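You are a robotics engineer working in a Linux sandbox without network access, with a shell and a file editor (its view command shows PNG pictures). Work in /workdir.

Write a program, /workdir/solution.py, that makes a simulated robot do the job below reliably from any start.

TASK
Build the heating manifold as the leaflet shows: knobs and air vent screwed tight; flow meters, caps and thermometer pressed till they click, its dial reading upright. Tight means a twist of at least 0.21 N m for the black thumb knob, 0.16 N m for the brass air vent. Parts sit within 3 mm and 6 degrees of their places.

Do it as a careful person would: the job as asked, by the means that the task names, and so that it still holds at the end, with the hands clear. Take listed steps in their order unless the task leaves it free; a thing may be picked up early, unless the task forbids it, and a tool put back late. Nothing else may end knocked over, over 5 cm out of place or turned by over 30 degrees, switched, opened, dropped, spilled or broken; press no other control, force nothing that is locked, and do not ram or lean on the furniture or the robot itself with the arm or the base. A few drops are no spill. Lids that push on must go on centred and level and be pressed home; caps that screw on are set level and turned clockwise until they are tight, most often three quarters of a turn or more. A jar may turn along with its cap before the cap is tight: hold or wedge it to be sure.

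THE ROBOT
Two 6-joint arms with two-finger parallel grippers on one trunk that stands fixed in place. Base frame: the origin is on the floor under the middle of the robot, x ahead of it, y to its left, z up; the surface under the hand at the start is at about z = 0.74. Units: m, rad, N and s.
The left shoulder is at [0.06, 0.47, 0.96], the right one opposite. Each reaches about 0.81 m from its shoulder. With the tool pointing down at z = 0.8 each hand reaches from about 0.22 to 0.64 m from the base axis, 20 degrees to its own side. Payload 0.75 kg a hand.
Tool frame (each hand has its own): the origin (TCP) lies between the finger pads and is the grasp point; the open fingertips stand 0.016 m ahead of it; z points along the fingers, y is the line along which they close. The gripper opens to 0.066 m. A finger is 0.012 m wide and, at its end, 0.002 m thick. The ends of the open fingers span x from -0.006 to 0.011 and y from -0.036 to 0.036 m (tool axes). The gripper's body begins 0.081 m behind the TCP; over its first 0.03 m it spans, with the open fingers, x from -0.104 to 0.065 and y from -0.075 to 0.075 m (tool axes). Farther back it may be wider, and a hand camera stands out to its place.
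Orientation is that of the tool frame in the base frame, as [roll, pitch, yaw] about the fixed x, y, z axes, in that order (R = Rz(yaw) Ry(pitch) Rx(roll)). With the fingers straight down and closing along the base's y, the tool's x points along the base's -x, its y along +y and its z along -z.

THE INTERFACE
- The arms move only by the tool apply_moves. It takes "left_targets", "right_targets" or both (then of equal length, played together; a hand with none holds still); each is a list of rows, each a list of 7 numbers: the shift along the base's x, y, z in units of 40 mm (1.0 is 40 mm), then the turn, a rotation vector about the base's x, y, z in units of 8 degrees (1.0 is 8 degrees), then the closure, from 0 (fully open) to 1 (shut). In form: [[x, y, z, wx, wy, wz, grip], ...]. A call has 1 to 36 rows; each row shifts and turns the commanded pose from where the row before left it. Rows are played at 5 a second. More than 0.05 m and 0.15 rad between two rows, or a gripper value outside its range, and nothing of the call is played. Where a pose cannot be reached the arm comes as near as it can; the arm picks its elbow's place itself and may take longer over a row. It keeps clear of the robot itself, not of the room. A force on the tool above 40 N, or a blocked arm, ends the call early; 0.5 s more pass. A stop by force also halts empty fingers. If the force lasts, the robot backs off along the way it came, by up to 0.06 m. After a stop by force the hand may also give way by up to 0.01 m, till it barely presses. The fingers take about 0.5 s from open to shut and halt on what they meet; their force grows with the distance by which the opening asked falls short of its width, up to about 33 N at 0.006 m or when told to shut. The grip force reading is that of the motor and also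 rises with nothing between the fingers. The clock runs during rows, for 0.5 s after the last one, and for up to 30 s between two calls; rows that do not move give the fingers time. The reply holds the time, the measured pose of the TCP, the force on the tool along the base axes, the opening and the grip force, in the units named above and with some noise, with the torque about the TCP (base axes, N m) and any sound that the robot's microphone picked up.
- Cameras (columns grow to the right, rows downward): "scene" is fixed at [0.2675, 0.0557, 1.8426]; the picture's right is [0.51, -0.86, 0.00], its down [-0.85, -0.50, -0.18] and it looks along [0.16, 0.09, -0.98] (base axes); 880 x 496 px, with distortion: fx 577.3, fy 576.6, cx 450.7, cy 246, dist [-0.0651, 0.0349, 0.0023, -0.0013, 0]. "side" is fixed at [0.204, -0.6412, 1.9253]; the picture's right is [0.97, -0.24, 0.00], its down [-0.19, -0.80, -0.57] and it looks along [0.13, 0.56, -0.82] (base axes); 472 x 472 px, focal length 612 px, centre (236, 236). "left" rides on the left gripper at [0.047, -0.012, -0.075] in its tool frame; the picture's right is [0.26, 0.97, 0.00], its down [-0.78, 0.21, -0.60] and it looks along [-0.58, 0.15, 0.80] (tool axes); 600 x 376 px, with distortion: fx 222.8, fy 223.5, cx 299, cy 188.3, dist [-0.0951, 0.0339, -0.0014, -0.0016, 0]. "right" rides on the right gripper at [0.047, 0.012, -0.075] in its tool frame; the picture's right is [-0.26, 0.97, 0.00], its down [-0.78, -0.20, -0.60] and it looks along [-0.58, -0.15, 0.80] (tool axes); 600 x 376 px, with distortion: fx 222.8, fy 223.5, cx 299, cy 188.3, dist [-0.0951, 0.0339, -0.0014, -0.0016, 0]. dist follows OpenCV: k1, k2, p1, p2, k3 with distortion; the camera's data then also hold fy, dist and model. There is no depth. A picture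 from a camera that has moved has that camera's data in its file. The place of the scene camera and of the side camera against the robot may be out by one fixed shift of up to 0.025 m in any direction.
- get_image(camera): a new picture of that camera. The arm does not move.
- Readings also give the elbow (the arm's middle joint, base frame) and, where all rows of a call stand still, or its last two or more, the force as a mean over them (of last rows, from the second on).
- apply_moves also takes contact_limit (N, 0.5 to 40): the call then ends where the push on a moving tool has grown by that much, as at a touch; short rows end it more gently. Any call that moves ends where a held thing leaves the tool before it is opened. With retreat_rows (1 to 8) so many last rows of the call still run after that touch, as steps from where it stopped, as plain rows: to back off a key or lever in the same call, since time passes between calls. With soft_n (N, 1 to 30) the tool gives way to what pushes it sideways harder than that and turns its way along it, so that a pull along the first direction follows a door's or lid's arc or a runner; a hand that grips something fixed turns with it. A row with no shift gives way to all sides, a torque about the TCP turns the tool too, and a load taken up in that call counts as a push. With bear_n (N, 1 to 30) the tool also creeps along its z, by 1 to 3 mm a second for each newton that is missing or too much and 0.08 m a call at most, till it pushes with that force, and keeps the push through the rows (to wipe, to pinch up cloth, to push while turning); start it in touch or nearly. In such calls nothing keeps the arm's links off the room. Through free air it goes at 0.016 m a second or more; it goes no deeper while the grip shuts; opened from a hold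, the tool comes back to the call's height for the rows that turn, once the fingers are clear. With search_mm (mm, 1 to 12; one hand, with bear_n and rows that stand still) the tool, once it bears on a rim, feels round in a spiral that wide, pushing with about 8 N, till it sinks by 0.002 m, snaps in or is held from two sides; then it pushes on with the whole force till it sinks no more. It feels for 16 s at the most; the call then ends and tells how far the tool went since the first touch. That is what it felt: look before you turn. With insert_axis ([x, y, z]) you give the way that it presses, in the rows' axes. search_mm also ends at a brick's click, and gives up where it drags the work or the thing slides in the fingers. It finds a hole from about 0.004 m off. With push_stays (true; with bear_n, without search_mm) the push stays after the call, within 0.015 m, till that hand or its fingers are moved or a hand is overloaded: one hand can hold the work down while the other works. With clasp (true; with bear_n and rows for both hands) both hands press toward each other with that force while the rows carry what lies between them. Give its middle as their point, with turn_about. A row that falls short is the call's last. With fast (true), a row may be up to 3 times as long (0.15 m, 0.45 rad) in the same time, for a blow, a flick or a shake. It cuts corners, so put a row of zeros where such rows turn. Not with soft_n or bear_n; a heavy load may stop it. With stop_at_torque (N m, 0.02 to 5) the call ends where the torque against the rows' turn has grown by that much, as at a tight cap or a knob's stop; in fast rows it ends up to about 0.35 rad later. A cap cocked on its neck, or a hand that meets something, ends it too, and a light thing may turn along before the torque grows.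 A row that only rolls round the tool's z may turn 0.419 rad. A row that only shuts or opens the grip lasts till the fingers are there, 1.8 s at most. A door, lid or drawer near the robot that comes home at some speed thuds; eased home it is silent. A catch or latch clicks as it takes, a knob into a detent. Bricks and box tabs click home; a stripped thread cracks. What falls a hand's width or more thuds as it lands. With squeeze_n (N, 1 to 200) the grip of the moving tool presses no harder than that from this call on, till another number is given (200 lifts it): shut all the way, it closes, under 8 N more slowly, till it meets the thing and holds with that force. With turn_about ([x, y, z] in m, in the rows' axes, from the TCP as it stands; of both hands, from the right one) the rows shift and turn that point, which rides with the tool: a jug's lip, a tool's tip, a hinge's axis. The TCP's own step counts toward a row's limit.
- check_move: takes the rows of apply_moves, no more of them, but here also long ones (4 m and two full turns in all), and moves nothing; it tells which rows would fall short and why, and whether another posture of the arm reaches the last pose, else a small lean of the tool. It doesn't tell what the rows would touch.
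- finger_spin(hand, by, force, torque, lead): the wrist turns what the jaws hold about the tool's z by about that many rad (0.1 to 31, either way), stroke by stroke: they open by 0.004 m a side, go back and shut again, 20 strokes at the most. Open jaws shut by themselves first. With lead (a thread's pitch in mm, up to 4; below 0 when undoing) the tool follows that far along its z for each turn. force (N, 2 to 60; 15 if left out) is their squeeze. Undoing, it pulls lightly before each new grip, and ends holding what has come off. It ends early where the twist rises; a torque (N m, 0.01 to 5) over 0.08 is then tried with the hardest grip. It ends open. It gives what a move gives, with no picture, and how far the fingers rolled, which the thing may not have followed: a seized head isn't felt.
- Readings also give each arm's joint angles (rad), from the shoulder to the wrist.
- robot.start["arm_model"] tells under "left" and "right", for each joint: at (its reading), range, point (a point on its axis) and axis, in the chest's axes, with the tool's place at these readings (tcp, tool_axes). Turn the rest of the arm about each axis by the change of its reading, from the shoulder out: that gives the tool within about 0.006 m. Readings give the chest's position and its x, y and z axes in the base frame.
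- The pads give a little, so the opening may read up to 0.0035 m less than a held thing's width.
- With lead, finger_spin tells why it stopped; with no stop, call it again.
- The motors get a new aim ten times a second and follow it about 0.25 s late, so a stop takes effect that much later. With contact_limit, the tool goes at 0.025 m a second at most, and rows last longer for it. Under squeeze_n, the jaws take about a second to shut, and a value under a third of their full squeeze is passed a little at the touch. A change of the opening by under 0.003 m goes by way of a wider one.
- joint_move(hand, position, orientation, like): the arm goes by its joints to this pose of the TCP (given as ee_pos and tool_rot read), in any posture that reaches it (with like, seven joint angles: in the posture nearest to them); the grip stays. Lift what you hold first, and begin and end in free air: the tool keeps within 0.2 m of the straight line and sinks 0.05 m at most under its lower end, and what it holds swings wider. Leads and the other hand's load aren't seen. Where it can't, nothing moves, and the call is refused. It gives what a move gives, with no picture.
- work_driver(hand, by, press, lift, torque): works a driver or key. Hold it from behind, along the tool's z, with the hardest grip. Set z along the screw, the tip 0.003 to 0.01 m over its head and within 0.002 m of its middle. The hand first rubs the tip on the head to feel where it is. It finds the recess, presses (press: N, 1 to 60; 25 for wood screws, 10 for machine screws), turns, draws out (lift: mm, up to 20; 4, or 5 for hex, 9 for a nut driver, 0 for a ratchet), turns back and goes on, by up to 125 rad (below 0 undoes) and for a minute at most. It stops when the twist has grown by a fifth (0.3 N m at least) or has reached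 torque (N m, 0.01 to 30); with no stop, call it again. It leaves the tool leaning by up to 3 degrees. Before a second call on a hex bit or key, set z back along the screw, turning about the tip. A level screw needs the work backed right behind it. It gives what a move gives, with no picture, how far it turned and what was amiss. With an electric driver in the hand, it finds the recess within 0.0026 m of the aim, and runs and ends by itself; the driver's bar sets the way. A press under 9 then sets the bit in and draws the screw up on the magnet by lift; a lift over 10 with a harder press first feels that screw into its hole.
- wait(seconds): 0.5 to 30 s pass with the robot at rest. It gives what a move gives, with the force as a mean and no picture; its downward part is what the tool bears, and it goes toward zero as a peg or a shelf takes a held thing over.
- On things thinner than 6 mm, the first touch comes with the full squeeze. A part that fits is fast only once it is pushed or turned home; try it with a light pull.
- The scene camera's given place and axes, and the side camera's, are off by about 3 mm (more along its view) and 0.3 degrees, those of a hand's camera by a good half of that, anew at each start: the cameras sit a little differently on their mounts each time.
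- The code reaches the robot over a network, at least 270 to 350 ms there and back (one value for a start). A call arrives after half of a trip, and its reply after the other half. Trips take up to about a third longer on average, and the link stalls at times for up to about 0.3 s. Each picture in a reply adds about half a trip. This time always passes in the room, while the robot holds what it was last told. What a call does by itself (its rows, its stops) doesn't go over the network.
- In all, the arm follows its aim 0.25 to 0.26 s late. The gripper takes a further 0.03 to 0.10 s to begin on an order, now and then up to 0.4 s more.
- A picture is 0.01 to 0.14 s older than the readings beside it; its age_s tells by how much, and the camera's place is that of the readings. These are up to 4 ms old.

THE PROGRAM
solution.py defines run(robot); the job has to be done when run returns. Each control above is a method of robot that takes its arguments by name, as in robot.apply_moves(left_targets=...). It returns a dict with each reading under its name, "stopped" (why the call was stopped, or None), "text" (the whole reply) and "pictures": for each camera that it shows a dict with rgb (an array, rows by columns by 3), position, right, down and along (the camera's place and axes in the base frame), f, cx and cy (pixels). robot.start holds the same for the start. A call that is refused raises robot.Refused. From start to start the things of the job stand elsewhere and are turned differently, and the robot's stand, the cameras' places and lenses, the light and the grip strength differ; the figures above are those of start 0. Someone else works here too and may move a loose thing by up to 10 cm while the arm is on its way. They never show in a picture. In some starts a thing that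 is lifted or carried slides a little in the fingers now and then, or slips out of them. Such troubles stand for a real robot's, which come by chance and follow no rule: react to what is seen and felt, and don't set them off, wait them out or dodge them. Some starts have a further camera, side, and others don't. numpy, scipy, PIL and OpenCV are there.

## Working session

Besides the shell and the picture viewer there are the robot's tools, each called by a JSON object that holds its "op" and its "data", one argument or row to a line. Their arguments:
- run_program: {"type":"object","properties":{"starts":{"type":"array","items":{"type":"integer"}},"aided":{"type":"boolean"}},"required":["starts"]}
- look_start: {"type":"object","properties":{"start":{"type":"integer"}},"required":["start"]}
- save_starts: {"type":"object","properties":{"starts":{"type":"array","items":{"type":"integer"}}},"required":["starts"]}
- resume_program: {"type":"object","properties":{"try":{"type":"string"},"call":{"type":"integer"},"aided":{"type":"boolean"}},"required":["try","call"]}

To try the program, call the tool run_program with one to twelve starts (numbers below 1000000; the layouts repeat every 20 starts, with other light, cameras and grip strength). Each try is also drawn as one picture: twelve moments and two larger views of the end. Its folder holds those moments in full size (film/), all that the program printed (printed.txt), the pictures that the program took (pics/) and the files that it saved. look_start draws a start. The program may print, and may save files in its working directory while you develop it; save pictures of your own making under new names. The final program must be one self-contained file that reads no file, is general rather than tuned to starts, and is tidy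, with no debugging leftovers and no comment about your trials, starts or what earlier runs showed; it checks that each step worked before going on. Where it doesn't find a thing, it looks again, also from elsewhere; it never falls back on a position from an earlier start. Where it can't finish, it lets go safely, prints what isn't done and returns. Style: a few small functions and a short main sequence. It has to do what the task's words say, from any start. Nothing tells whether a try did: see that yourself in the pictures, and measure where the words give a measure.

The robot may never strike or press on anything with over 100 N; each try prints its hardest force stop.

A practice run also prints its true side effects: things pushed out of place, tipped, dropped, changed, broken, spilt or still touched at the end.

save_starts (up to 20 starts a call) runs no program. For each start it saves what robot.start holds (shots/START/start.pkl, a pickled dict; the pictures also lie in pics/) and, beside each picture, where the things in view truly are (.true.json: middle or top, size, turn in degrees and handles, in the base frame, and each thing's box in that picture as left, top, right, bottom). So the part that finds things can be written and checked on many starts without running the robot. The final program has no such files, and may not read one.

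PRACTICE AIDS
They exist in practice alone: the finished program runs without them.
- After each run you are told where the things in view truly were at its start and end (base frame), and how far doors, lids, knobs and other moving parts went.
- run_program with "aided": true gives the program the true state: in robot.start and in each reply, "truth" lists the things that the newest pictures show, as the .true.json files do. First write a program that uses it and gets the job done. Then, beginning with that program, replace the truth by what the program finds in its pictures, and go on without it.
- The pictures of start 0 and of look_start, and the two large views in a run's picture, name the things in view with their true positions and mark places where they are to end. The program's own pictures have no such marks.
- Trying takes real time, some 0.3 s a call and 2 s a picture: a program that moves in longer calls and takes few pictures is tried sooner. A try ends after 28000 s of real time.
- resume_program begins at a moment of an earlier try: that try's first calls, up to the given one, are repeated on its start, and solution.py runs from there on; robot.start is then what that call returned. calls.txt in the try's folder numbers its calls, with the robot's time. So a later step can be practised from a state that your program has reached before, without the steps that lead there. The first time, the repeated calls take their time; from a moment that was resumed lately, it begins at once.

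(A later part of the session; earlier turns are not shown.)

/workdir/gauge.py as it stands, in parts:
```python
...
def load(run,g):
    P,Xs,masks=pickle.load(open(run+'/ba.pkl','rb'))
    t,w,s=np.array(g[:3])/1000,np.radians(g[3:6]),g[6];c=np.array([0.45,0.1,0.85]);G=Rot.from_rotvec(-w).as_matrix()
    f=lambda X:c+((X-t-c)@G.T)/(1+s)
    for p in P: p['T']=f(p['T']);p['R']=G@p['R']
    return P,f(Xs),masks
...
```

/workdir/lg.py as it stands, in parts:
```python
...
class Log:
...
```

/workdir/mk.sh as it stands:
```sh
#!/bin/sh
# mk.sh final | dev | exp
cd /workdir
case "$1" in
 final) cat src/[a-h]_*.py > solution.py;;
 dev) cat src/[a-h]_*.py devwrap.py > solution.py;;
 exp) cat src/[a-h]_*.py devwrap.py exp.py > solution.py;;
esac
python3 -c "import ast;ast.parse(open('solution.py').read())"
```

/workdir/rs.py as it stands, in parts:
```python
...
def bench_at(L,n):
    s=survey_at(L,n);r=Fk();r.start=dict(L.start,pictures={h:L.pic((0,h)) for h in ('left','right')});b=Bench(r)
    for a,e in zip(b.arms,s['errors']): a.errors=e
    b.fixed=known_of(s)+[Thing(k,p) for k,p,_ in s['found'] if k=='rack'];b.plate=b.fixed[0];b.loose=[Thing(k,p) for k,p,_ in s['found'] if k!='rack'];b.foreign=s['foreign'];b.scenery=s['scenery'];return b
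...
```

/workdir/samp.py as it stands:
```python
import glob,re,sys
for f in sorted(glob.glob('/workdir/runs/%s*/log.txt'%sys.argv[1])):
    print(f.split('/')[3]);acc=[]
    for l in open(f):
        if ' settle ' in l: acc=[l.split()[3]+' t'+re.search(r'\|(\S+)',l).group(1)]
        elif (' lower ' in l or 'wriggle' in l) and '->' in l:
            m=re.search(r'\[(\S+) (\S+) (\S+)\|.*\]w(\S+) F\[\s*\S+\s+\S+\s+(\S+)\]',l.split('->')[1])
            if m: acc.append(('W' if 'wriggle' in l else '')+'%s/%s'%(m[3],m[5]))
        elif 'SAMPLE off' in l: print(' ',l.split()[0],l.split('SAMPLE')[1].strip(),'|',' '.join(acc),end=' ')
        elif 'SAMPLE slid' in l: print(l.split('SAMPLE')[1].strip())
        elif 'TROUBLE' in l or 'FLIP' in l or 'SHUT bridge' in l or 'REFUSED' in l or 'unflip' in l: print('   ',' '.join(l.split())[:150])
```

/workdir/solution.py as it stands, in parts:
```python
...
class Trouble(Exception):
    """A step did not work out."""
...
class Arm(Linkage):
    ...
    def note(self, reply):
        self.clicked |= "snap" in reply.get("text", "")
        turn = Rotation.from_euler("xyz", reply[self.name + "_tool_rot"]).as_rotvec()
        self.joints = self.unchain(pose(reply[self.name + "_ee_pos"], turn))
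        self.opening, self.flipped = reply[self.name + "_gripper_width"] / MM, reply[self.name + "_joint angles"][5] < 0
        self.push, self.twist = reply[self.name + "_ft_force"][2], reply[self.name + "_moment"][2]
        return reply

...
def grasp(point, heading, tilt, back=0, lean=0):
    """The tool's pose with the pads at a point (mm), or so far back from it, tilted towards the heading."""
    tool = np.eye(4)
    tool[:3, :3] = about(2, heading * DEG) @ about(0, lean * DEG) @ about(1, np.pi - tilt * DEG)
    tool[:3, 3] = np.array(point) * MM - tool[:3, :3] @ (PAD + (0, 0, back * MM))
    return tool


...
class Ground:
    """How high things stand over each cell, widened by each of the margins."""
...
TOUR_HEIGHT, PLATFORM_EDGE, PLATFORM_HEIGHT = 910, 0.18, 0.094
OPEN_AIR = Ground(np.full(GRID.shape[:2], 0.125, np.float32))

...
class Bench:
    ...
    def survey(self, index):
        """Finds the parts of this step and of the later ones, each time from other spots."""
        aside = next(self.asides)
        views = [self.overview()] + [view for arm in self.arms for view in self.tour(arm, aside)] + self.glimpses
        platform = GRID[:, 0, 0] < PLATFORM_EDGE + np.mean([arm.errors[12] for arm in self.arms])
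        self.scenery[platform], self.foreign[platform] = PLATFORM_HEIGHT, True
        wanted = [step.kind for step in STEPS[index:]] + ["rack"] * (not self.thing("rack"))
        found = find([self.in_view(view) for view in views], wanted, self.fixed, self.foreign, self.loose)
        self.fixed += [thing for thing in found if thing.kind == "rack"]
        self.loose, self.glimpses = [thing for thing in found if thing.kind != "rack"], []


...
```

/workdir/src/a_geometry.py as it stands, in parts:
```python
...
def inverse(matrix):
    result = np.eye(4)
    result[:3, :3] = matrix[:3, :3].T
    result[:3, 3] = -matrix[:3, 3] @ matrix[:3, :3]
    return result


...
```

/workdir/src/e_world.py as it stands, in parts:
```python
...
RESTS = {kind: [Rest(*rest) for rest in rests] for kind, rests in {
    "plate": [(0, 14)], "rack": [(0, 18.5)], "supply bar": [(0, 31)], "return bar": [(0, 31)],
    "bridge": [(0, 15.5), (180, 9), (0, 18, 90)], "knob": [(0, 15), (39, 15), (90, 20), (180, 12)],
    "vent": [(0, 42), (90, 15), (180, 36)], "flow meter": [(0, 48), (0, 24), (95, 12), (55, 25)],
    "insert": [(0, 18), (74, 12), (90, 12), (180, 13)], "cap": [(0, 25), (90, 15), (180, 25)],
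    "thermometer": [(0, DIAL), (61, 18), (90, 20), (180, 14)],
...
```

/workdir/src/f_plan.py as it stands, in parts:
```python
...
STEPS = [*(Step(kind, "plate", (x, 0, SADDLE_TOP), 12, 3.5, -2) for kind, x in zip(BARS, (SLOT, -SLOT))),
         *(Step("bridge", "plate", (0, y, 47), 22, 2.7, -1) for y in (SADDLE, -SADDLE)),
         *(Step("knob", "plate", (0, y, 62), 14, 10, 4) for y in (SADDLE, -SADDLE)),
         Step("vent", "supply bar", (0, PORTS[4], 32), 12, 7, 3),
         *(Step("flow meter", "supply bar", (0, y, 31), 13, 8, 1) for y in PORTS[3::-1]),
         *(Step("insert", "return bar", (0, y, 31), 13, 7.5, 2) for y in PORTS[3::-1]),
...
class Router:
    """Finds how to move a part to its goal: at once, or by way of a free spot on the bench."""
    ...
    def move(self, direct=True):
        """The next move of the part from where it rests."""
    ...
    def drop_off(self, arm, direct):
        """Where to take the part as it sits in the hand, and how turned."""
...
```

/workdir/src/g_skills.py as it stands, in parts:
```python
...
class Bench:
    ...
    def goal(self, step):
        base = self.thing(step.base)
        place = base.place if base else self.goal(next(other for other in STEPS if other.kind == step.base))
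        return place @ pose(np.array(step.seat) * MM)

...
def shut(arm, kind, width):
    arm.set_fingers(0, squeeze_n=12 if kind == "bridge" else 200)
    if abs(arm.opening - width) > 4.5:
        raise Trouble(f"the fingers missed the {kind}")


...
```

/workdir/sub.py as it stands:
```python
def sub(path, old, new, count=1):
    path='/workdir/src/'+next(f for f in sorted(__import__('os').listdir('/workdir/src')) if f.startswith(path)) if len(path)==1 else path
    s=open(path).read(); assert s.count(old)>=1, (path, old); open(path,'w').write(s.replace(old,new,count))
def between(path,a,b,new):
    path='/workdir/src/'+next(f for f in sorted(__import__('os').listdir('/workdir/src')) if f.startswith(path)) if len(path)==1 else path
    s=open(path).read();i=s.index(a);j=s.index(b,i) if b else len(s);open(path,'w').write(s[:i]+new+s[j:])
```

{"op": "run_program", "data": {
  "starts": [1500,1505,1610,1609]
}}

```text
start 1500: the program ran to its end; ended at 3194 s after 1243 calls; force stops 0; side effects: none; picture: runs/044_start1500/film.png
truly, at the start (base frame, m): red-banded supply bar middle [0.374, 0.113, 0.762], turned -92.0 degrees; blue-banded return bar middle [0.29, 0.049, 0.762], turned -86.0 degrees; clamp bridge middle [0.331, -0.21, 0.747], turned 17.0 degrees; clamp bridge middle [0.5, -0.119, 0.747], turned 98.0 degrees; brass valve insert middle [0.367, 0.493, 0.754], turned -83.0 degrees; brass valve insert middle [0.518, 0.265, 0.754], turned -8.0 degrees; brass valve insert middle [0.428, 0.056, 0.754], turned -10.0 degrees; brass valve insert middle [0.467, 0.517, 0.754], turned -95.0 degrees; black thumb knob middle [0.644, -0.203, 0.749], turned 107.0 degrees; black thumb knob middle [0.64, -0.092, 0.749], turned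 -36.0 degrees; flow meter middle [0.254, 0.349, 0.769], turned 24.0 degrees; blue valve cap middle [0.516, -0.217, 0.757], turned -168.0 degrees; flow meter middle [0.271, 0.276, 0.769], turned 14.0 degrees; blue valve cap middle [0.639, 0.044, 0.757], turned -170.0 degrees; flow meter middle [0.286, 0.43, 0.769], turned -91.0 degrees; blue valve cap middle [0.41, -0.174, 0.757], turned -148.0 degrees
truly, at the end (base frame, m): red-banded supply bar middle [0.555, 0.101, 0.786], turned -90.0 degrees; blue-banded return bar middle [0.481, 0.101, 0.786], turned -90.0 degrees; clamp bridge middle [0.308, 0.054, 0.75], turned 29.0 degrees; clamp bridge middle [0.526, 0.222, 0.794], turned -89.0 degrees; brass valve insert middle [0.367, 0.493, 0.754], turned -83.0 degrees; brass valve insert middle [0.518, 0.265, 0.754], turned -8.0 degrees; brass valve insert middle [0.428, 0.056, 0.754], turned -10.0 degrees; brass valve insert middle [0.467, 0.517, 0.754], turned -95.0 degrees; black thumb knob middle [0.644, -0.203, 0.749], turned 107.0 degrees; black thumb knob middle [0.64, -0.092, 0.749], turned -36.0 degrees; flow meter middle [0.254, 0.349, 0.769], turned 24.0 degrees; blue valve cap middle [0.516, -0.217, 0.757], turned -168.0 degrees; flow meter middle [0.271, 0.276, 0.769], turned 14.0 degrees; blue valve cap middle [0.613, 0.462, 0.757], turned 151.0 degrees; flow meter middle [0.286, 0.43, 0.769], turned -91.0 degrees; blue valve cap middle [0.41, -0.174, 0.757], turned -148.0 degrees
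Step 4, bridge: stopped in row 7 (right hand): the held thing left the tool; the commanded pose is now the measured one
Step 4, bridge: the parts keep getting in the way
Step 4, bridge: the parts keep getting in the way
FAILED 3
calls 1243 clock 3194 real 3304 cpu 387 rss 280

start 1505: the program ran to its end; ended at 650 s after 315 calls; force stops 0; side effects: none; picture: runs/044_start1505/film.png
truly, at the start (base frame, m): red-banded supply bar middle [0.336, 0.05, 0.762], turned -90.0 degrees; blue-banded return bar middle [0.257, -0.023, 0.762], turned 96.0 degrees; clamp bridge middle [0.383, -0.002, 0.747], turned -2.0 degrees; clamp bridge middle [0.235, -0.253, 0.747], turned 8.0 degrees; brass valve insert middle [0.42, 0.372, 0.754], turned 102.0 degrees; brass valve insert middle [0.23, 0.221, 0.754], turned -21.0 degrees; brass valve insert middle [0.608, 0.254, 0.754], turned -49.0 degrees; brass valve insert middle [0.432, 0.216, 0.754], turned -96.0 degrees; black thumb knob middle [0.671, -0.175, 0.749], turned -138.0 degrees; black thumb knob middle [0.437, -0.287, 0.749], turned -67.0 degrees; flow meter middle [0.591, 0.404, 0.769], turned 95.0 degrees; blue valve cap middle [0.439, -0.176, 0.757], turned 142.0 degrees; flow meter middle [0.538, 0.404, 0.75], turned 2.0 degrees; blue valve cap middle [0.317, -0.255, 0.757], turned -176.0 degrees; flow meter middle [0.224, 0.35, 0.769], turned -68.0 degrees; blue valve cap middle [0.602, 0.151, 0.757], turned 69.0 degrees
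truly, at the end (base frame, m): red-banded supply bar middle [0.506, 0.049, 0.786], turned -90.0 degrees; blue-banded return bar middle [0.432, 0.049, 0.786], turned -90.0 degrees; clamp bridge middle [0.477, 0.171, 0.794], turned 90.0 degrees; clamp bridge middle [0.477, -0.072, 0.794], turned -90.0 degrees; brass valve insert middle [0.42, 0.372, 0.754], turned 102.0 degrees; brass valve insert middle [0.23, 0.221, 0.754], turned -21.0 degrees; brass valve insert middle [0.608, 0.254, 0.754], turned -49.0 degrees; brass valve insert middle [0.432, 0.216, 0.754], turned -96.0 degrees; black thumb knob middle [0.671, -0.175, 0.749], turned -138.0 degrees; black thumb knob middle [0.437, -0.287, 0.749], turned -67.0 degrees; flow meter middle [0.591, 0.404, 0.769], turned 95.0 degrees; blue valve cap middle [0.439, -0.176, 0.757], turned 142.0 degrees; flow meter middle [0.538, 0.404, 0.75], turned 2.0 degrees; blue valve cap middle [0.317, -0.255, 0.757], turned -176.0 degrees; flow meter middle [0.224, 0.35, 0.769], turned -68.0 degrees; blue valve cap middle [0.602, 0.151, 0.757], turned 69.0 degrees
bridges in
calls 315 clock 650 real 886 cpu 66 rss 255

start 1610: the program ran to its end; ended at 797 s after 382 calls; force stops 0; side effects: none; picture: runs/044_start1610/film.png
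truly, at the start (base frame, m): red-banded supply bar middle [0.335, 0.05, 0.762], turned -90.0 degrees; blue-banded return bar middle [0.269, 0.051, 0.762], turned 92.0 degrees; clamp bridge middle [0.312, -0.232, 0.747], turned 2.0 degrees; clamp bridge middle [0.329, -0.129, 0.747], turned 104.0 degrees; brass valve insert middle [0.389, 0.133, 0.754], turned -128.0 degrees; brass valve insert middle [0.324, 0.455, 0.754], turned 49.0 degrees; brass valve insert middle [0.57, 0.193, 0.754], turned 148.0 degrees; brass valve insert middle [0.61, 0.252, 0.754], turned 126.0 degrees; black thumb knob middle [0.386, -0.186, 0.749], turned 23.0 degrees; black thumb knob middle [0.45, -0.143, 0.749], turned 3.0 degrees; flow meter middle [0.481, 0.426, 0.769], turned 29.0 degrees; blue valve cap middle [0.592, -0.008, 0.757], turned -1.0 degrees; flow meter middle [0.228, 0.407, 0.769], turned 124.0 degrees; blue valve cap middle [0.592, -0.315, 0.757], turned -171.0 degrees; flow meter middle [0.257, 0.4, 0.75], turned 170.0 degrees; blue valve cap middle [0.451, -0.199, 0.757], turned -180.0 degrees
truly, at the end (base frame, m): red-banded supply bar middle [0.505, 0.051, 0.786], turned -90.0 degrees; blue-banded return bar middle [0.432, 0.05, 0.786], turned -90.0 degrees; clamp bridge middle [0.476, -0.072, 0.794], turned -90.0 degrees; clamp bridge middle [0.476, 0.172, 0.794], turned -90.0 degrees; brass valve insert middle [0.389, 0.133, 0.754], turned -128.0 degrees; brass valve insert middle [0.324, 0.455, 0.754], turned 49.0 degrees; brass valve insert middle [0.57, 0.193, 0.754], turned 148.0 degrees; brass valve insert middle [0.61, 0.252, 0.754], turned 126.0 degrees; black thumb knob middle [0.386, -0.186, 0.749], turned 23.0 degrees; black thumb knob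 middle [0.45, -0.143, 0.749], turned 3.0 degrees; flow meter middle [0.481, 0.426, 0.769], turned 29.0 degrees; blue valve cap middle [0.577, -0.177, 0.757], turned 38.0 degrees; flow meter middle [0.228, 0.407, 0.769], turned 124.0 degrees; blue valve cap middle [0.592, -0.315, 0.757], turned -171.0 degrees; flow meter middle [0.257, 0.4, 0.75], turned 170.0 degrees; blue valve cap middle [0.451, -0.199, 0.757], turned -180.0 degrees
bridges in
calls 382 clock 797 real 1035 cpu 70 rss 239

start 1609: the program ran to its end; ended at 734 s after 350 calls; force stops 0; side effects: none; picture: runs/044_start1609/film.png
truly, at the start (base frame, m): red-banded supply bar middle [0.348, 0.096, 0.762], turned -91.0 degrees; blue-banded return bar middle [0.26, 0.123, 0.762], turned -84.0 degrees; clamp bridge middle [0.515, -0.199, 0.747], turned 1.0 degrees; clamp bridge middle [0.621, -0.225, 0.747], turned 171.0 degrees; brass valve insert middle [0.319, 0.473, 0.754], turned -137.0 degrees; brass valve insert middle [0.579, 0.185, 0.754], turned 174.0 degrees; brass valve insert middle [0.207, 0.379, 0.754], turned 93.0 degrees; brass valve insert middle [0.616, 0.341, 0.754], turned -139.0 degrees; black thumb knob middle [0.358, -0.162, 0.749], turned 126.0 degrees; black thumb knob middle [0.605, -0.015, 0.749], turned 150.0 degrees; flow meter middle [0.374, 0.453, 0.769], turned 35.0 degrees; blue valve cap middle [0.314, -0.259, 0.757], turned 83.0 degrees; flow meter middle [0.595, 0.267, 0.769], turned 149.0 degrees; blue valve cap middle [0.442, -0.122, 0.757], turned -58.0 degrees; flow meter middle [0.212, 0.33, 0.769], turned -154.0 degrees; blue valve cap middle [0.569, -0.122, 0.757], turned 100.0 degrees
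truly, at the end (base frame, m): red-banded supply bar middle [0.506, 0.099, 0.786], turned -90.0 degrees; blue-banded return bar middle [0.432, 0.1, 0.786], turned -90.0 degrees; clamp bridge middle [0.477, 0.222, 0.794], turned 89.0 degrees; clamp bridge middle [0.477, -0.022, 0.794], turned 90.0 degrees; brass valve insert middle [0.319, 0.473, 0.754], turned -137.0 degrees; brass valve insert middle [0.579, 0.185, 0.754], turned 174.0 degrees; brass valve insert middle [0.207, 0.379, 0.754], turned 93.0 degrees; brass valve insert middle [0.616, 0.341, 0.754], turned -139.0 degrees; black thumb knob middle [0.358, -0.162, 0.749], turned 126.0 degrees; black thumb knob middle [0.431, 0.573, 0.749], turned 10.0 degrees; flow meter middle [0.374, 0.453, 0.769], turned 35.0 degrees; blue valve cap middle [0.314, -0.259, 0.757], turned 83.0 degrees; flow meter middle [0.595, 0.267, 0.769], turned 149.0 degrees; blue valve cap middle [0.442, -0.122, 0.757], turned -58.0 degrees; flow meter middle [0.212, 0.33, 0.769], turned -154.0 degrees; blue valve cap middle [0.569, -0.122, 0.757], turned 100.0 degrees
bridges in
calls 350 clock 734 real 949 cpu 66 rss 239
```

```bash
cd /workdir && cp keep/solution_041.py solution.py; python3 samp.py 044 | cut -c1-190; grep -n "next_move\|TROUBLE\|bridge(" runs/044_start1500/log.txt | grep -v "pick\|approach" | sed -E 's/ +/ /g' | cut -c1-130 | sed -n 5,32p
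```

```text
044_start1500
    125 299 SHUT bridge 19.2
    152 351 SHUT bridge 18.7
  170 off 1.6 0.6 2.5 entered False h 6.6 w 18.7 | L t0.7 26.8/2 15.8/5 12.5/4 4.2/10 W3.9/9 W4.1/1 slid [0.0 -0.0 0.1|-0.1 -0.0 -0.0]
  187 off -1.7 -1.3 0.0 entered True h 0.3 w 18.7 | L t0.7 24.5/1 15.5/2 13.7/2 0.3/4 slid [-0.5 0.1 0.0|-0.4 -0.4 -0.0]
  204 off -1.4 -2.8 0.0 entered False h 21.5 w 18.7 | L t0.0 23.9/3 22.1/14 W22.3/4 W21.5/4 slid [0.0 0.0 0.2|0.0 -0.0 -0.0]
  215 off -1.6 -3.2 0.0 entered False h 22.1 w 18.7 | L t0.0 24.7/2 22.0/12 W22.5/1 W22.1/8 slid [0.4 -0.1 -0.3|0.0 0.1 -0.1]
    248 520 SHUT bridge 19.0
    251 525 TROUBLE in travel : stopped in row 7 (right hand): the held thing left the tool; the commanded pose is now the measured one
    299 674 SHUT bridge 7.1000000000000005
    357 832 SHUT bridge 7.6
    418 1004 SHUT bridge 7.5
    476 1154 SHUT bridge 7.4
    532 1306 SHUT bridge 7.6
    590 1459 SHUT bridge 7.4
    652 1615 SHUT bridge 7.4
    709 1764 SHUT bridge 7.199999999999999
    758 1888 TROUBLE in do_step : the parts keep getting in the way
    801 2021 SHUT bridge 7.5
    857 2171 SHUT bridge 7.4
    913 2319 SHUT bridge 7.5
    970 2464 SHUT bridge 7.5
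    1026 2618 SHUT bridge 7.4
    1083 2768 SHUT bridge 7.7
    1139 2917 SHUT bridge 7.6
    1194 3070 SHUT bridge 7.3
    1243 3194 TROUBLE in do_step : the parts keep getting in the way
044_start1505
    68 194 SHUT bridge 18.7
    126 293 SHUT bridge 19.2
  143 off 2.7 -0.9 0.0 entered False h 22.2 w 19.2 | L t0.5 25.3/1 22.2/15 W22.4/1 W22.2/6 slid [0.1 -0.1 0.0|-0.0 0.1 0.1]
  161 off -0.1 -3.8 2.5 entered False h 22.1 w 19.2 | L t0.6 25.3/2 19.8/7 W19.8/4 W19.6/10 slid [0.2 -0.0 -0.2|-0.2 -0.1 -0.0]
  173 off 0.0 -3.4 2.5 entered False h 22.2 w 19.2 | L t0.6 26.3/3 19.6/8 W19.6/6 W19.7/6 slid [0.1 -0.0 -0.1|-0.0 -0.0 0.1]
  191 off 0.2 -1.5 2.5 entered False h 21.9 w 19.2 | L t0.6 25.7/2 19.5/7 W19.2/5 19.6/13 W19.5/6 W19.4/5 slid [0.0 -0.1 -0.4|-0.0 -0.1 0.1]
    227 475 SHUT bridge 19.2
  245 off -1.1 -2.6 0.0 entered True h -0.2 w 19.2 | R t0.1 24.7/3 18.4/8 11.7/4 4.5/9 W0.0/7 slid [-0.1 -0.2 0.3|0.9 0.3 -0.6]
  259 off -1.9 -1.4 2.5 entered True h 0.6 w 19.2 | R t0.5 21.2/2 15.6/3 11.1/3 3.5/6 W3.6/2 W-2.2/3 slid [-0.1 -0.1 -0.0|0.4 -0.4 0.1]
  272 off -3.6 -0.8 0.0 entered False h 22.1 w 19.2 | R t0.1 25.8/3 22.0/10 W22.3/5 W22.1/6 slid [-0.2 0.0 0.0|0.1 -0.2 0.1]
  292 off 1.5 1.3 2.5 entered False h 6.2 w 19.2 | R t0.0 24.9/2 14.5/3 7.8/2 3.8/7 W3.7/9 W3.7/4 slid [-0.1 0.1 -0.0|-0.1 -0.2 0.0]
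    313 642 FLIP [1.084, 0.651, 0.0, 1.257, 0.045, -0.443, 0.047] True
    313 642 unflip L (9.3 226.6 1008.0|-0.0 -0.0 y79.0)
    315 650 FLIP after [0.841, 0.412, 0.0, 1.515, 0.061, 0.974, -0.023] False
044_start1609
    129 317 SHUT bridge 19.7
    152 363 SHUT bridge 19.2
  164 off -1.7 3.2 2.5 entered False h 22.1 w 19.2 | L t0.5 25.2/3 19.6/11 W19.8/2 W19.6/10 slid [-0.1 -0.0 0.3|0.1 -0.1 0.1]
  176 off -0.9 2.5 0.0 entered False h 20.8 w 19.2 | L t0.7 25.5/-4 22.4/13 W22.4/4 W20.8/2 slid [0.2 0.0 0.1|0.0 0.1 -0.0]
  192 off -2.7 -2.0 2.5 entered False h 22.4 w 19.2 | L t0.8 25.7/1 19.7/9 W20.0/2 W19.9/7 slid [0.0 0.0 0.2|0.1 -0.0 0.0]
  206 off 1.2 -1.0 0.0 entered False h 21.5 w 19.2 | L t0.6 25.7/2 21.3/14 W21.7/2 W21.5/9 slid [0.3 -0.0 -0.1|-0.0 0.8 0.0]
    258 558 SHUT bridge 19.099999999999998
  277 off -1.4 1.5 2.5 entered False h 22.4 w 19.1 | R t31.8 24.3/2 20.2/4 W20.1/6 W19.9/8 slid [-0.0 0.1 0.0|0.0 0.1 0.0]
  289 off 0.7 -1.7 0.0 entered False h 23.5 w 19.1 | R t31.6 24.7/3 23.4/8 W23.5/5 W23.5/5 slid [0.0 0.1 -0.1|0.0 0.5 0.2]
  307 off -1.7 3.6 0.0 entered False h 22.8 w 19.0 | R t31.7 25.7/3 23.2/10 W23.3/5 W22.8/9 slid [-0.1 -0.1 -0.1|0.5 0.2 -0.1]
  329 off 1.2 -1.6 2.5 entered True h 0.8 w 19.0 | R t31.8 25.2/2 20.7/9 W20.7/4 W9.8/1 9.5/2 3.9/3 W-1.5/4 slid [0.0 -0.1 -0.1|0.4 -0.5 -0.5]
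    349 730 FLIP [1.124, 0.695, 0.0, 1.182, -0.129, 0.023, 0.255] False
    350 734 FLIP after [0.885, 0.4, 0.0, 1.47, 0.005, 0.991, 0.037] False
044_start1610
    165 384 SHUT bridge 19.099999999999998
    192 436 SHUT bridge 19.099999999999998
  214 off 0.2 3.0 0.0 entered True h -0.1 w 19.1 | L t-0.0 25.3/2 21.7/13 W21.3/2 W16.6/0 14.4/3 0.1/5 slid [-0.0 0.1 0.5|-0.3 0.3 0.0]
  230 off -1.3 -3.6 0.0 entered False h 22.9 w 19.1 | L t0.4 23.5/1 23.1/9 W22.9/6 W22.9/8 slid [0.1 0.1 -0.1|-0.2 0.2 -0.2]
  246 off 0.1 -3.7 0.0 entered False h 22.4 w 19.1 | L t0.7 23.3/1 22.6/13 W22.9/1 W22.4/7 slid [0.0 0.1 0.1|-0.2 0.4 -0.1]
  261 off -2.4 -0.2 2.5 entered True h 1.2 w 19.1 | L t1.5 26.3/2 15.6/2 14.3/4 -1.2/3 slid [-0.3 0.1 0.3|-0.1 -0.1 0.1]
    285 600 SHUT bridge 18.8
  299 off -1.3 1.3 0.0 entered False h 22.4 w 18.8 | R t10.6 26.1/1 22.3/11 W22.5/3 W22.4/8 slid [-0.5 -0.1 0.4|0.4 -0.1 -0.1]
  316 off 1.7 0.4 2.5 entered True h 2.7 w 18.8 | R t10.6 24.4/2 19.9/6 W19.9/6 W11.4/-1 11.5/0 3.8/4 W0.0/2 slid [-0.0 0.0 -0.0|0.1 -0.1 -0.1]
  334 off -1.3 3.4 0.0 entered False h 22.1 w 18.8 | R t10.5 25.9/2 22.0/8 W22.1/6 W22.1/6 slid [0.2 0.1 -0.3|-0.0 0.2 0.0]
  352 off -1.0 3.2 2.5 entered False h 22.8 w 18.8 | R t10.8 24.2/1 19.9/6 W20.3/5 W20.3/6 slid [-0.1 0.0 0.1|0.1 -0.2 -0.1]
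    380 788 FLIP [1.124, 0.593, 0.0, 1.365, 0.052, -0.445, 0.147] True
    380 788 unflip R (9.3 -226.6 1008.0|-0.0 0.0 y-79.0)
    382 797 FLIP after [0.876, 0.342, 0.0, 1.628, -0.019, 0.92, 0.084] False
142: 89 230 next_move 1 -> Move(0.1 return bar(311.3 35.7 738.9|-1.0 -0.2 y3.3) L tilt10 w21 own)
185: 115 271 next_move 2 -> Move(2.4 bridge(514.4 -135.6 740.0|-0.1 0.2 y7.6) R tilt10 w20 aside) cpu3
210: 140 322 next_move 2 -> Move(0.0 bridge(363.1 3.9 740.0|0.0 0.0 y90.0) L tilt0 w20 own)
348: 237 492 check_seat L bridge(541.2 205.8 787.0|0.0 0.0 y179.9) bridge@(0, 122, 47)
353: 238 492 next_move 3 -> Move(2.7 bridge(342.6 -225.2 740.1|0.1 -0.0 y-72.9) R tilt36 w20 own)
369: 251 525 TROUBLE in travel : stopped in row 7 (right hand): the held thing left the tool; the commanded pose is now the measur
409: 290 635 bridge(324.5 -235.7 749.6|61.8 23.2 y114.2) 0.51
412: 290 635 next_move 3 -> Move(29.2 bridge(324.5 -235.7 749.6|61.8 23.2 y114.2) R tilt15 w8 aside) cpu4
474: 348 804 next_move 3 -> Move(26.9 bridge(353.2 -30.8 751.7|-87.3 -0.5 y-89.5) R tilt3 w8 aside) cpu4
535: 406 958 bridge(331.0 -41.5 752.0|58.7 29.4 y-60.1) 0.61
537: 406 958 next_move 3 -> Move(27.9 bridge(331.0 -41.5 752.0|58.7 29.4 y-60.1) L tilt10 w8 aside) cpu5
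598: 467 1129 bridge(312.9 40.8 751.1|89.6 -0.0 y-90.0) 0.76
600: 467 1129 next_move 3 -> Move(26.6 bridge(312.9 40.8 751.1|89.6 -0.0 y-90.0) L tilt0 w8 aside) cpu5
662: 525 1278 next_move 3 -> Move(26.6 bridge(314.9 36.6 749.9|60.2 29.8 y-60.2) L tilt1 w8 aside) cpu5
724: 581 1431 next_move 3 -> Move(26.6 bridge(316.7 35.5 750.8|59.6 30.4 y-59.6) L tilt1 w8 aside) cpu3
786: 639 1583 next_move 3 -> Move(26.6 bridge(316.5 35.9 750.7|60.5 29.5 y-60.5) L tilt1 w8 aside) cpu4
848: 701 1738 next_move 3 -> Move(26.6 bridge(314.7 37.0 750.8|60.6 29.4 y-60.6) L tilt1 w8 aside) cpu4
910: 758 1888 TROUBLE in do_step : the parts keep getting in the way
950: 793 1993 next_move 3 -> Move(26.6 bridge(314.8 36.5 750.9|60.1 29.9 y-60.1) L tilt0 w8 aside) cpu4
1012: 850 2144 next_move 3 -> Move(26.6 bridge(314.5 35.3 750.6|60.0 30.0 y-60.0) L tilt0 w8 aside) cpu4
1073: 905 2293 next_move 3 -> Move(26.6 bridge(316.6 37.7 750.6|60.1 29.9 y-60.1) L tilt1 w8 aside) cpu4
1135: 962 2443 next_move 3 -> Move(26.6 bridge(315.9 35.5 750.4|60.4 29.6 y-60.4) L tilt1 w8 aside) cpu4
1197:1019 2588 next_move 3 -> Move(26.6 bridge(315.3 36.1 750.9|60.0 30.0 y-60.0) L tilt1 w8 aside) cpu5
1259:1075 2741 next_move 3 -> Move(26.6 bridge(319.2 32.2 750.8|59.5 30.5 y-59.5) L tilt1 w8 aside) cpu4
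1320:1131 2890 next_move 3 -> Move(26.6 bridge(312.4 41.2 751.0|89.5 -0.1 y-90.1) L tilt1 w8 aside) cpu4
1380:1187 3041 bridge(315.0 33.2 750.4|59.4 30.6 y-59.4) 0.72
1382:1187 3041 next_move 3 -> Move(26.6 bridge(315.0 33.2 750.4|59.4 30.6 y-59.4) L tilt1 w8 aside) cpu4
1444:1243 3194 TROUBLE in do_step : the parts keep getting in the way
```

```bash
cd /workdir && sed -i 's/squeeze_n=12 if kind == "bridge"/squeeze_n=20 if kind == "bridge"/' src/g_skills.py && grep -n -A9 "^RESTS" src/*.py | cut -c1-170; for f in keep/solution_0*.py; do echo $f; grep -A11 "def attitudes" $f | grep "yield\|if " | cut -c1-130; done | tail -22; python3 - <<'EOF'
import glob,re
for f in sorted(glob.glob('/workdir/runs/044*/log.txt')):
    t=open(f).read()
    print([len(re.findall(' feed ',s.split('let_go')[0])) for s in re.split(r'insert [LR] bridge',t)[1:]])
EOF
cat > t_k.py <<'EOF'
exec(open('/workdir/rs.py').read())
L=Log('044_1500')
def att(self):
    yield 0,0,0
    yield 88,0,0
    yield 90,90,np.pi/2 if RESTS['bridge'][-1].roll<4 and max(r.roll for r in RESTS['bridge'])<4 else 90
for patch in (0,1):
  if patch: Router.attitudes=att
  for n in (291,526):
    b=bench_at(L,n);th=[t for t in b.loose if t.kind=='bridge'][0]
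    R=Router(b,th,b.goal(STEPS[3]));m=R.move();m.arm.move=m;m.arm.held=inverse(m.grip);p,t=R.drop_off(m.arm,False)
    print(patch,n,m.cost,m.width,m.arm.name,'tilt',np.degrees(np.arccos(-(th.place@m.grip)[2,2])),'to',p[:3,3],'up',(p@t)[2,:3],'tilt',np.degrees(np.arccos(-(p@t@m.grip)[2,2])))
    print('  ',sorted({(tuple(np.round(p[2,:3],1)),round(min(c for q,c in R.stops if np.allclose(q[2,:3],p[2,:3],atol=.01)),1)) for p,c in R.stops}))
EOF
timeout 100 python3 t_k.py | sed 's/np.float64//g'
```

```text
src/e_world.py:7:RESTS = {kind: [Rest(*rest) for rest in rests] for kind, rests in {
src/e_world.py-8-    "plate": [(0, 14)], "rack": [(0, 18.5)], "supply bar": [(0, 31)], "return bar": [(0, 31)],
src/e_world.py-9-    "bridge": [(0, 15.5), (180, 9), (0, 18, 90)], "knob": [(0, 15), (39, 15), (90, 20), (180, 12)],
src/e_world.py-10-    "vent": [(0, 42), (90, 15), (180, 36)], "flow meter": [(0, 48), (0, 24), (95, 12), (55, 25)],
src/e_world.py-11-    "insert": [(0, 18), (74, 12), (90, 12), (180, 13)], "cap": [(0, 25), (90, 15), (180, 25)],
src/e_world.py-12-    "thermometer": [(0, DIAL), (61, 18), (90, 20), (180, 14)],
src/e_world.py-13-}.items()}
src/e_world.py-14-BASES, BARS = ("plate", "rack"), ("supply bar", "return bar")
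src/e_world.py-15-SLENDER = ("vent", "flow meter", "insert", "cap")
src/e_world.py-16-ROUND = (*SLENDER, "knob", "thermometer")
keep/solution_041.py
        """How the part may be put down, the best first: upright or, if it has fallen over, halfway there or still as it lies.
        yield 0, 0, 0
        if self.kind == "rolled bar":
            yield from ((-45, 0, 0), (90, 90, 0), (125, 90, 0))
        elif not self.thing.upright and not self.heavy:
            if lies.lean == 180:
[1]
[1, 1]
[2, 1]
[1, 1]
0 291 29.06931748738816 8 right tilt 15.060831105050498 to [ 0.35 -0.04  0.75] up [0. 1. 0.] tilt 0.0
   [(((0.0), (0.0), (1.0)), (4.4)), (((0.0), (1.0), (0.0)), (24.6))]
0 526 26.602467562464692 8 left tilt 0.9091203198566392 to [0.32 0.04 0.75] up [ 0. -1.  0.] tilt 0.0
   [(((0.0), (0.0), (1.0)), (4.4)), (((0.0), (1.0), (0.0)), (24.6))]
1 291 13.90715634396783 8 right tilt 38.92309253823643 to [0.35 0.09 0.8 ] up [-1.    0.    0.03] tilt 54.02535446848204
   [(((-1.0), (0.0), (0.0)), (6.5)), (((-0.6), (0.6), (-0.6)), (24.4)), (((0.0), (0.0), (1.0)), (4.4))]
1 526 12.005639367528719 8 right tilt 36.265728309769294 to [0.35 0.09 0.8 ] up [1.   0.   0.03] tilt 54.02535446848204
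   [(((-1.0), (0.0), (0.0)), (6.4)), (((-0.6), (0.6), (-0.6)), (24.4)), (((0.0), (0.0), (1.0)), (4.4))]
```

```bash
cd /workdir && cat > /tmp/ed.py <<'EOF'
exec(open('sub.py').read())
sub('f','            if lies.lean == 180:\n','            if lies.lean == 180 or lies.roll:\n')
sub('d','''        self.clicked |= "snap" in reply.get("text", "")
''','''        self.clock = reply["clock"]
        self.clicked |= "snap" in reply.get("text", "")
''')
sub('g','''OPEN_AIR = Ground(''','''PATIENCE = 4500  # seconds, after which no new search for parts is begun
OPEN_AIR = Ground(''')
sub('g','''        aside = next(self.asides)
''','''        if max(arm.clock for arm in self.arms) > PATIENCE:
            raise Trouble("the job has taken too long")
        aside = next(self.asides)
''')
EOF
python3 /tmp/ed.py && sh mk.sh final && python3 -c "
import solution,pickle
L=pickle.load(open('runs/044_start1610/log.pkl','rb'))
print('clock' in L['start'], all('clock' in c[3] and 'left_joint angles' in c[3] for c in L['calls'] if c[1]!='get_image'), 'left_joint angles' in L['start'],{c[1] for c in L['calls']})" && diff keep/solution_041.py solution.py | grep '^>' | cut -c1-150; cp solution.py keep/solution_045.py; rm -rf keep/src_045; cp -r src keep/src_045; for f in runs/04[01]*/calls.txt runs/032*/calls.txt; do tail -1 $f | cut -d' ' -f2; done | tr '\n' ' '
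```

```text
True True True {'joint_move', 'get_image', 'apply_moves'}
>         self.clock = reply["clock"]
>         self.opening, self.flipped = reply[self.name + "_gripper_width"] / MM, reply[self.name + "_joint angles"][5] < 0
>     def laden(self):
>         """Whether a part is between the fingers, even if it has turned there."""
>         return bool(self.move) and self.opening > 4
> 
>     @property
>     def unflip(self, goal):
>         """Rises and goes by the joints to the goal, which rights a wrist that has folded over backwards."""
>         self.play_rows([np.array([0, 0, 0.025, 0, 0, 0])] * int((goal[2, 3] - self.tool[2, 3]) / 0.025))
>         joints = self.joints_for(goal)
>         tool = self.chain(joints)[0]
>         self.note(self.robot.joint_move(hand=self.name, position=tool[:3, 3].tolist(), like=np.insert(joints, 2, 0).tolist(),
>                                         orientation=Rotation.from_matrix(tool[:3, :3]).as_euler("xyz").tolist()))
> 
>             if lies.lean == 180 or lies.roll:
> PATIENCE = 4500  # seconds, after which no new search for parts is begun
> def parking_pose(arm):
>     return grasp((10, -arm.side * 230, 1000), arm.side * 101, 0)
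> 
> 
>     if arm.flipped:
>         arm.unflip(parking_pose(arm))
>     goal = parking_pose(arm)
>         if max(arm.clock for arm in self.arms) > PATIENCE:
>             raise Trouble("the job has taken too long")
>     arm.set_fingers(0, squeeze_n=20 if kind == "bridge" else 200)
> def lift(arm):
>     arm.slide(within_reach(arm, raised(arm.tool, 0.05)), 0.012, still=2)
>     if not arm.holds:
>         raise Trouble(f"the {arm.move.thing.kind} slipped")
> 
> 
>     """Takes the part up."""
>     lift(arm)
>     """Lowers the part into its mate, wriggling it where it catches; tells whether it went in.
> 
>     The stud may push a bridge up through the fingers, so that goes down in shorter stages, and a picture has the last word.
>     """
>     stages = [(step.mouth - depth, step.mouth - depth + 4.5) for depth in ((7, 10) if step.kind == "bridge" else (7,))]
>     for height, enough in (*stages, (step.rest, step.within)):
>     if step.kind == "bridge":
>         check_hold(arm, 1, 0.7)
>         return height_over(arm, place) < step.mouth / 2
>         lift(arm)
>                 if arm.laden:
>             if arm.laden:
2697.0 2301.5 2476.8 2850.7 2789.8 2267.1 2485.4 1651.0 2473.0 2810.5 2617.4 2595.9 2257.2 2895.9 2516.5 2545.4 2629.4 2839.5 2447.3 2415.9 
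```

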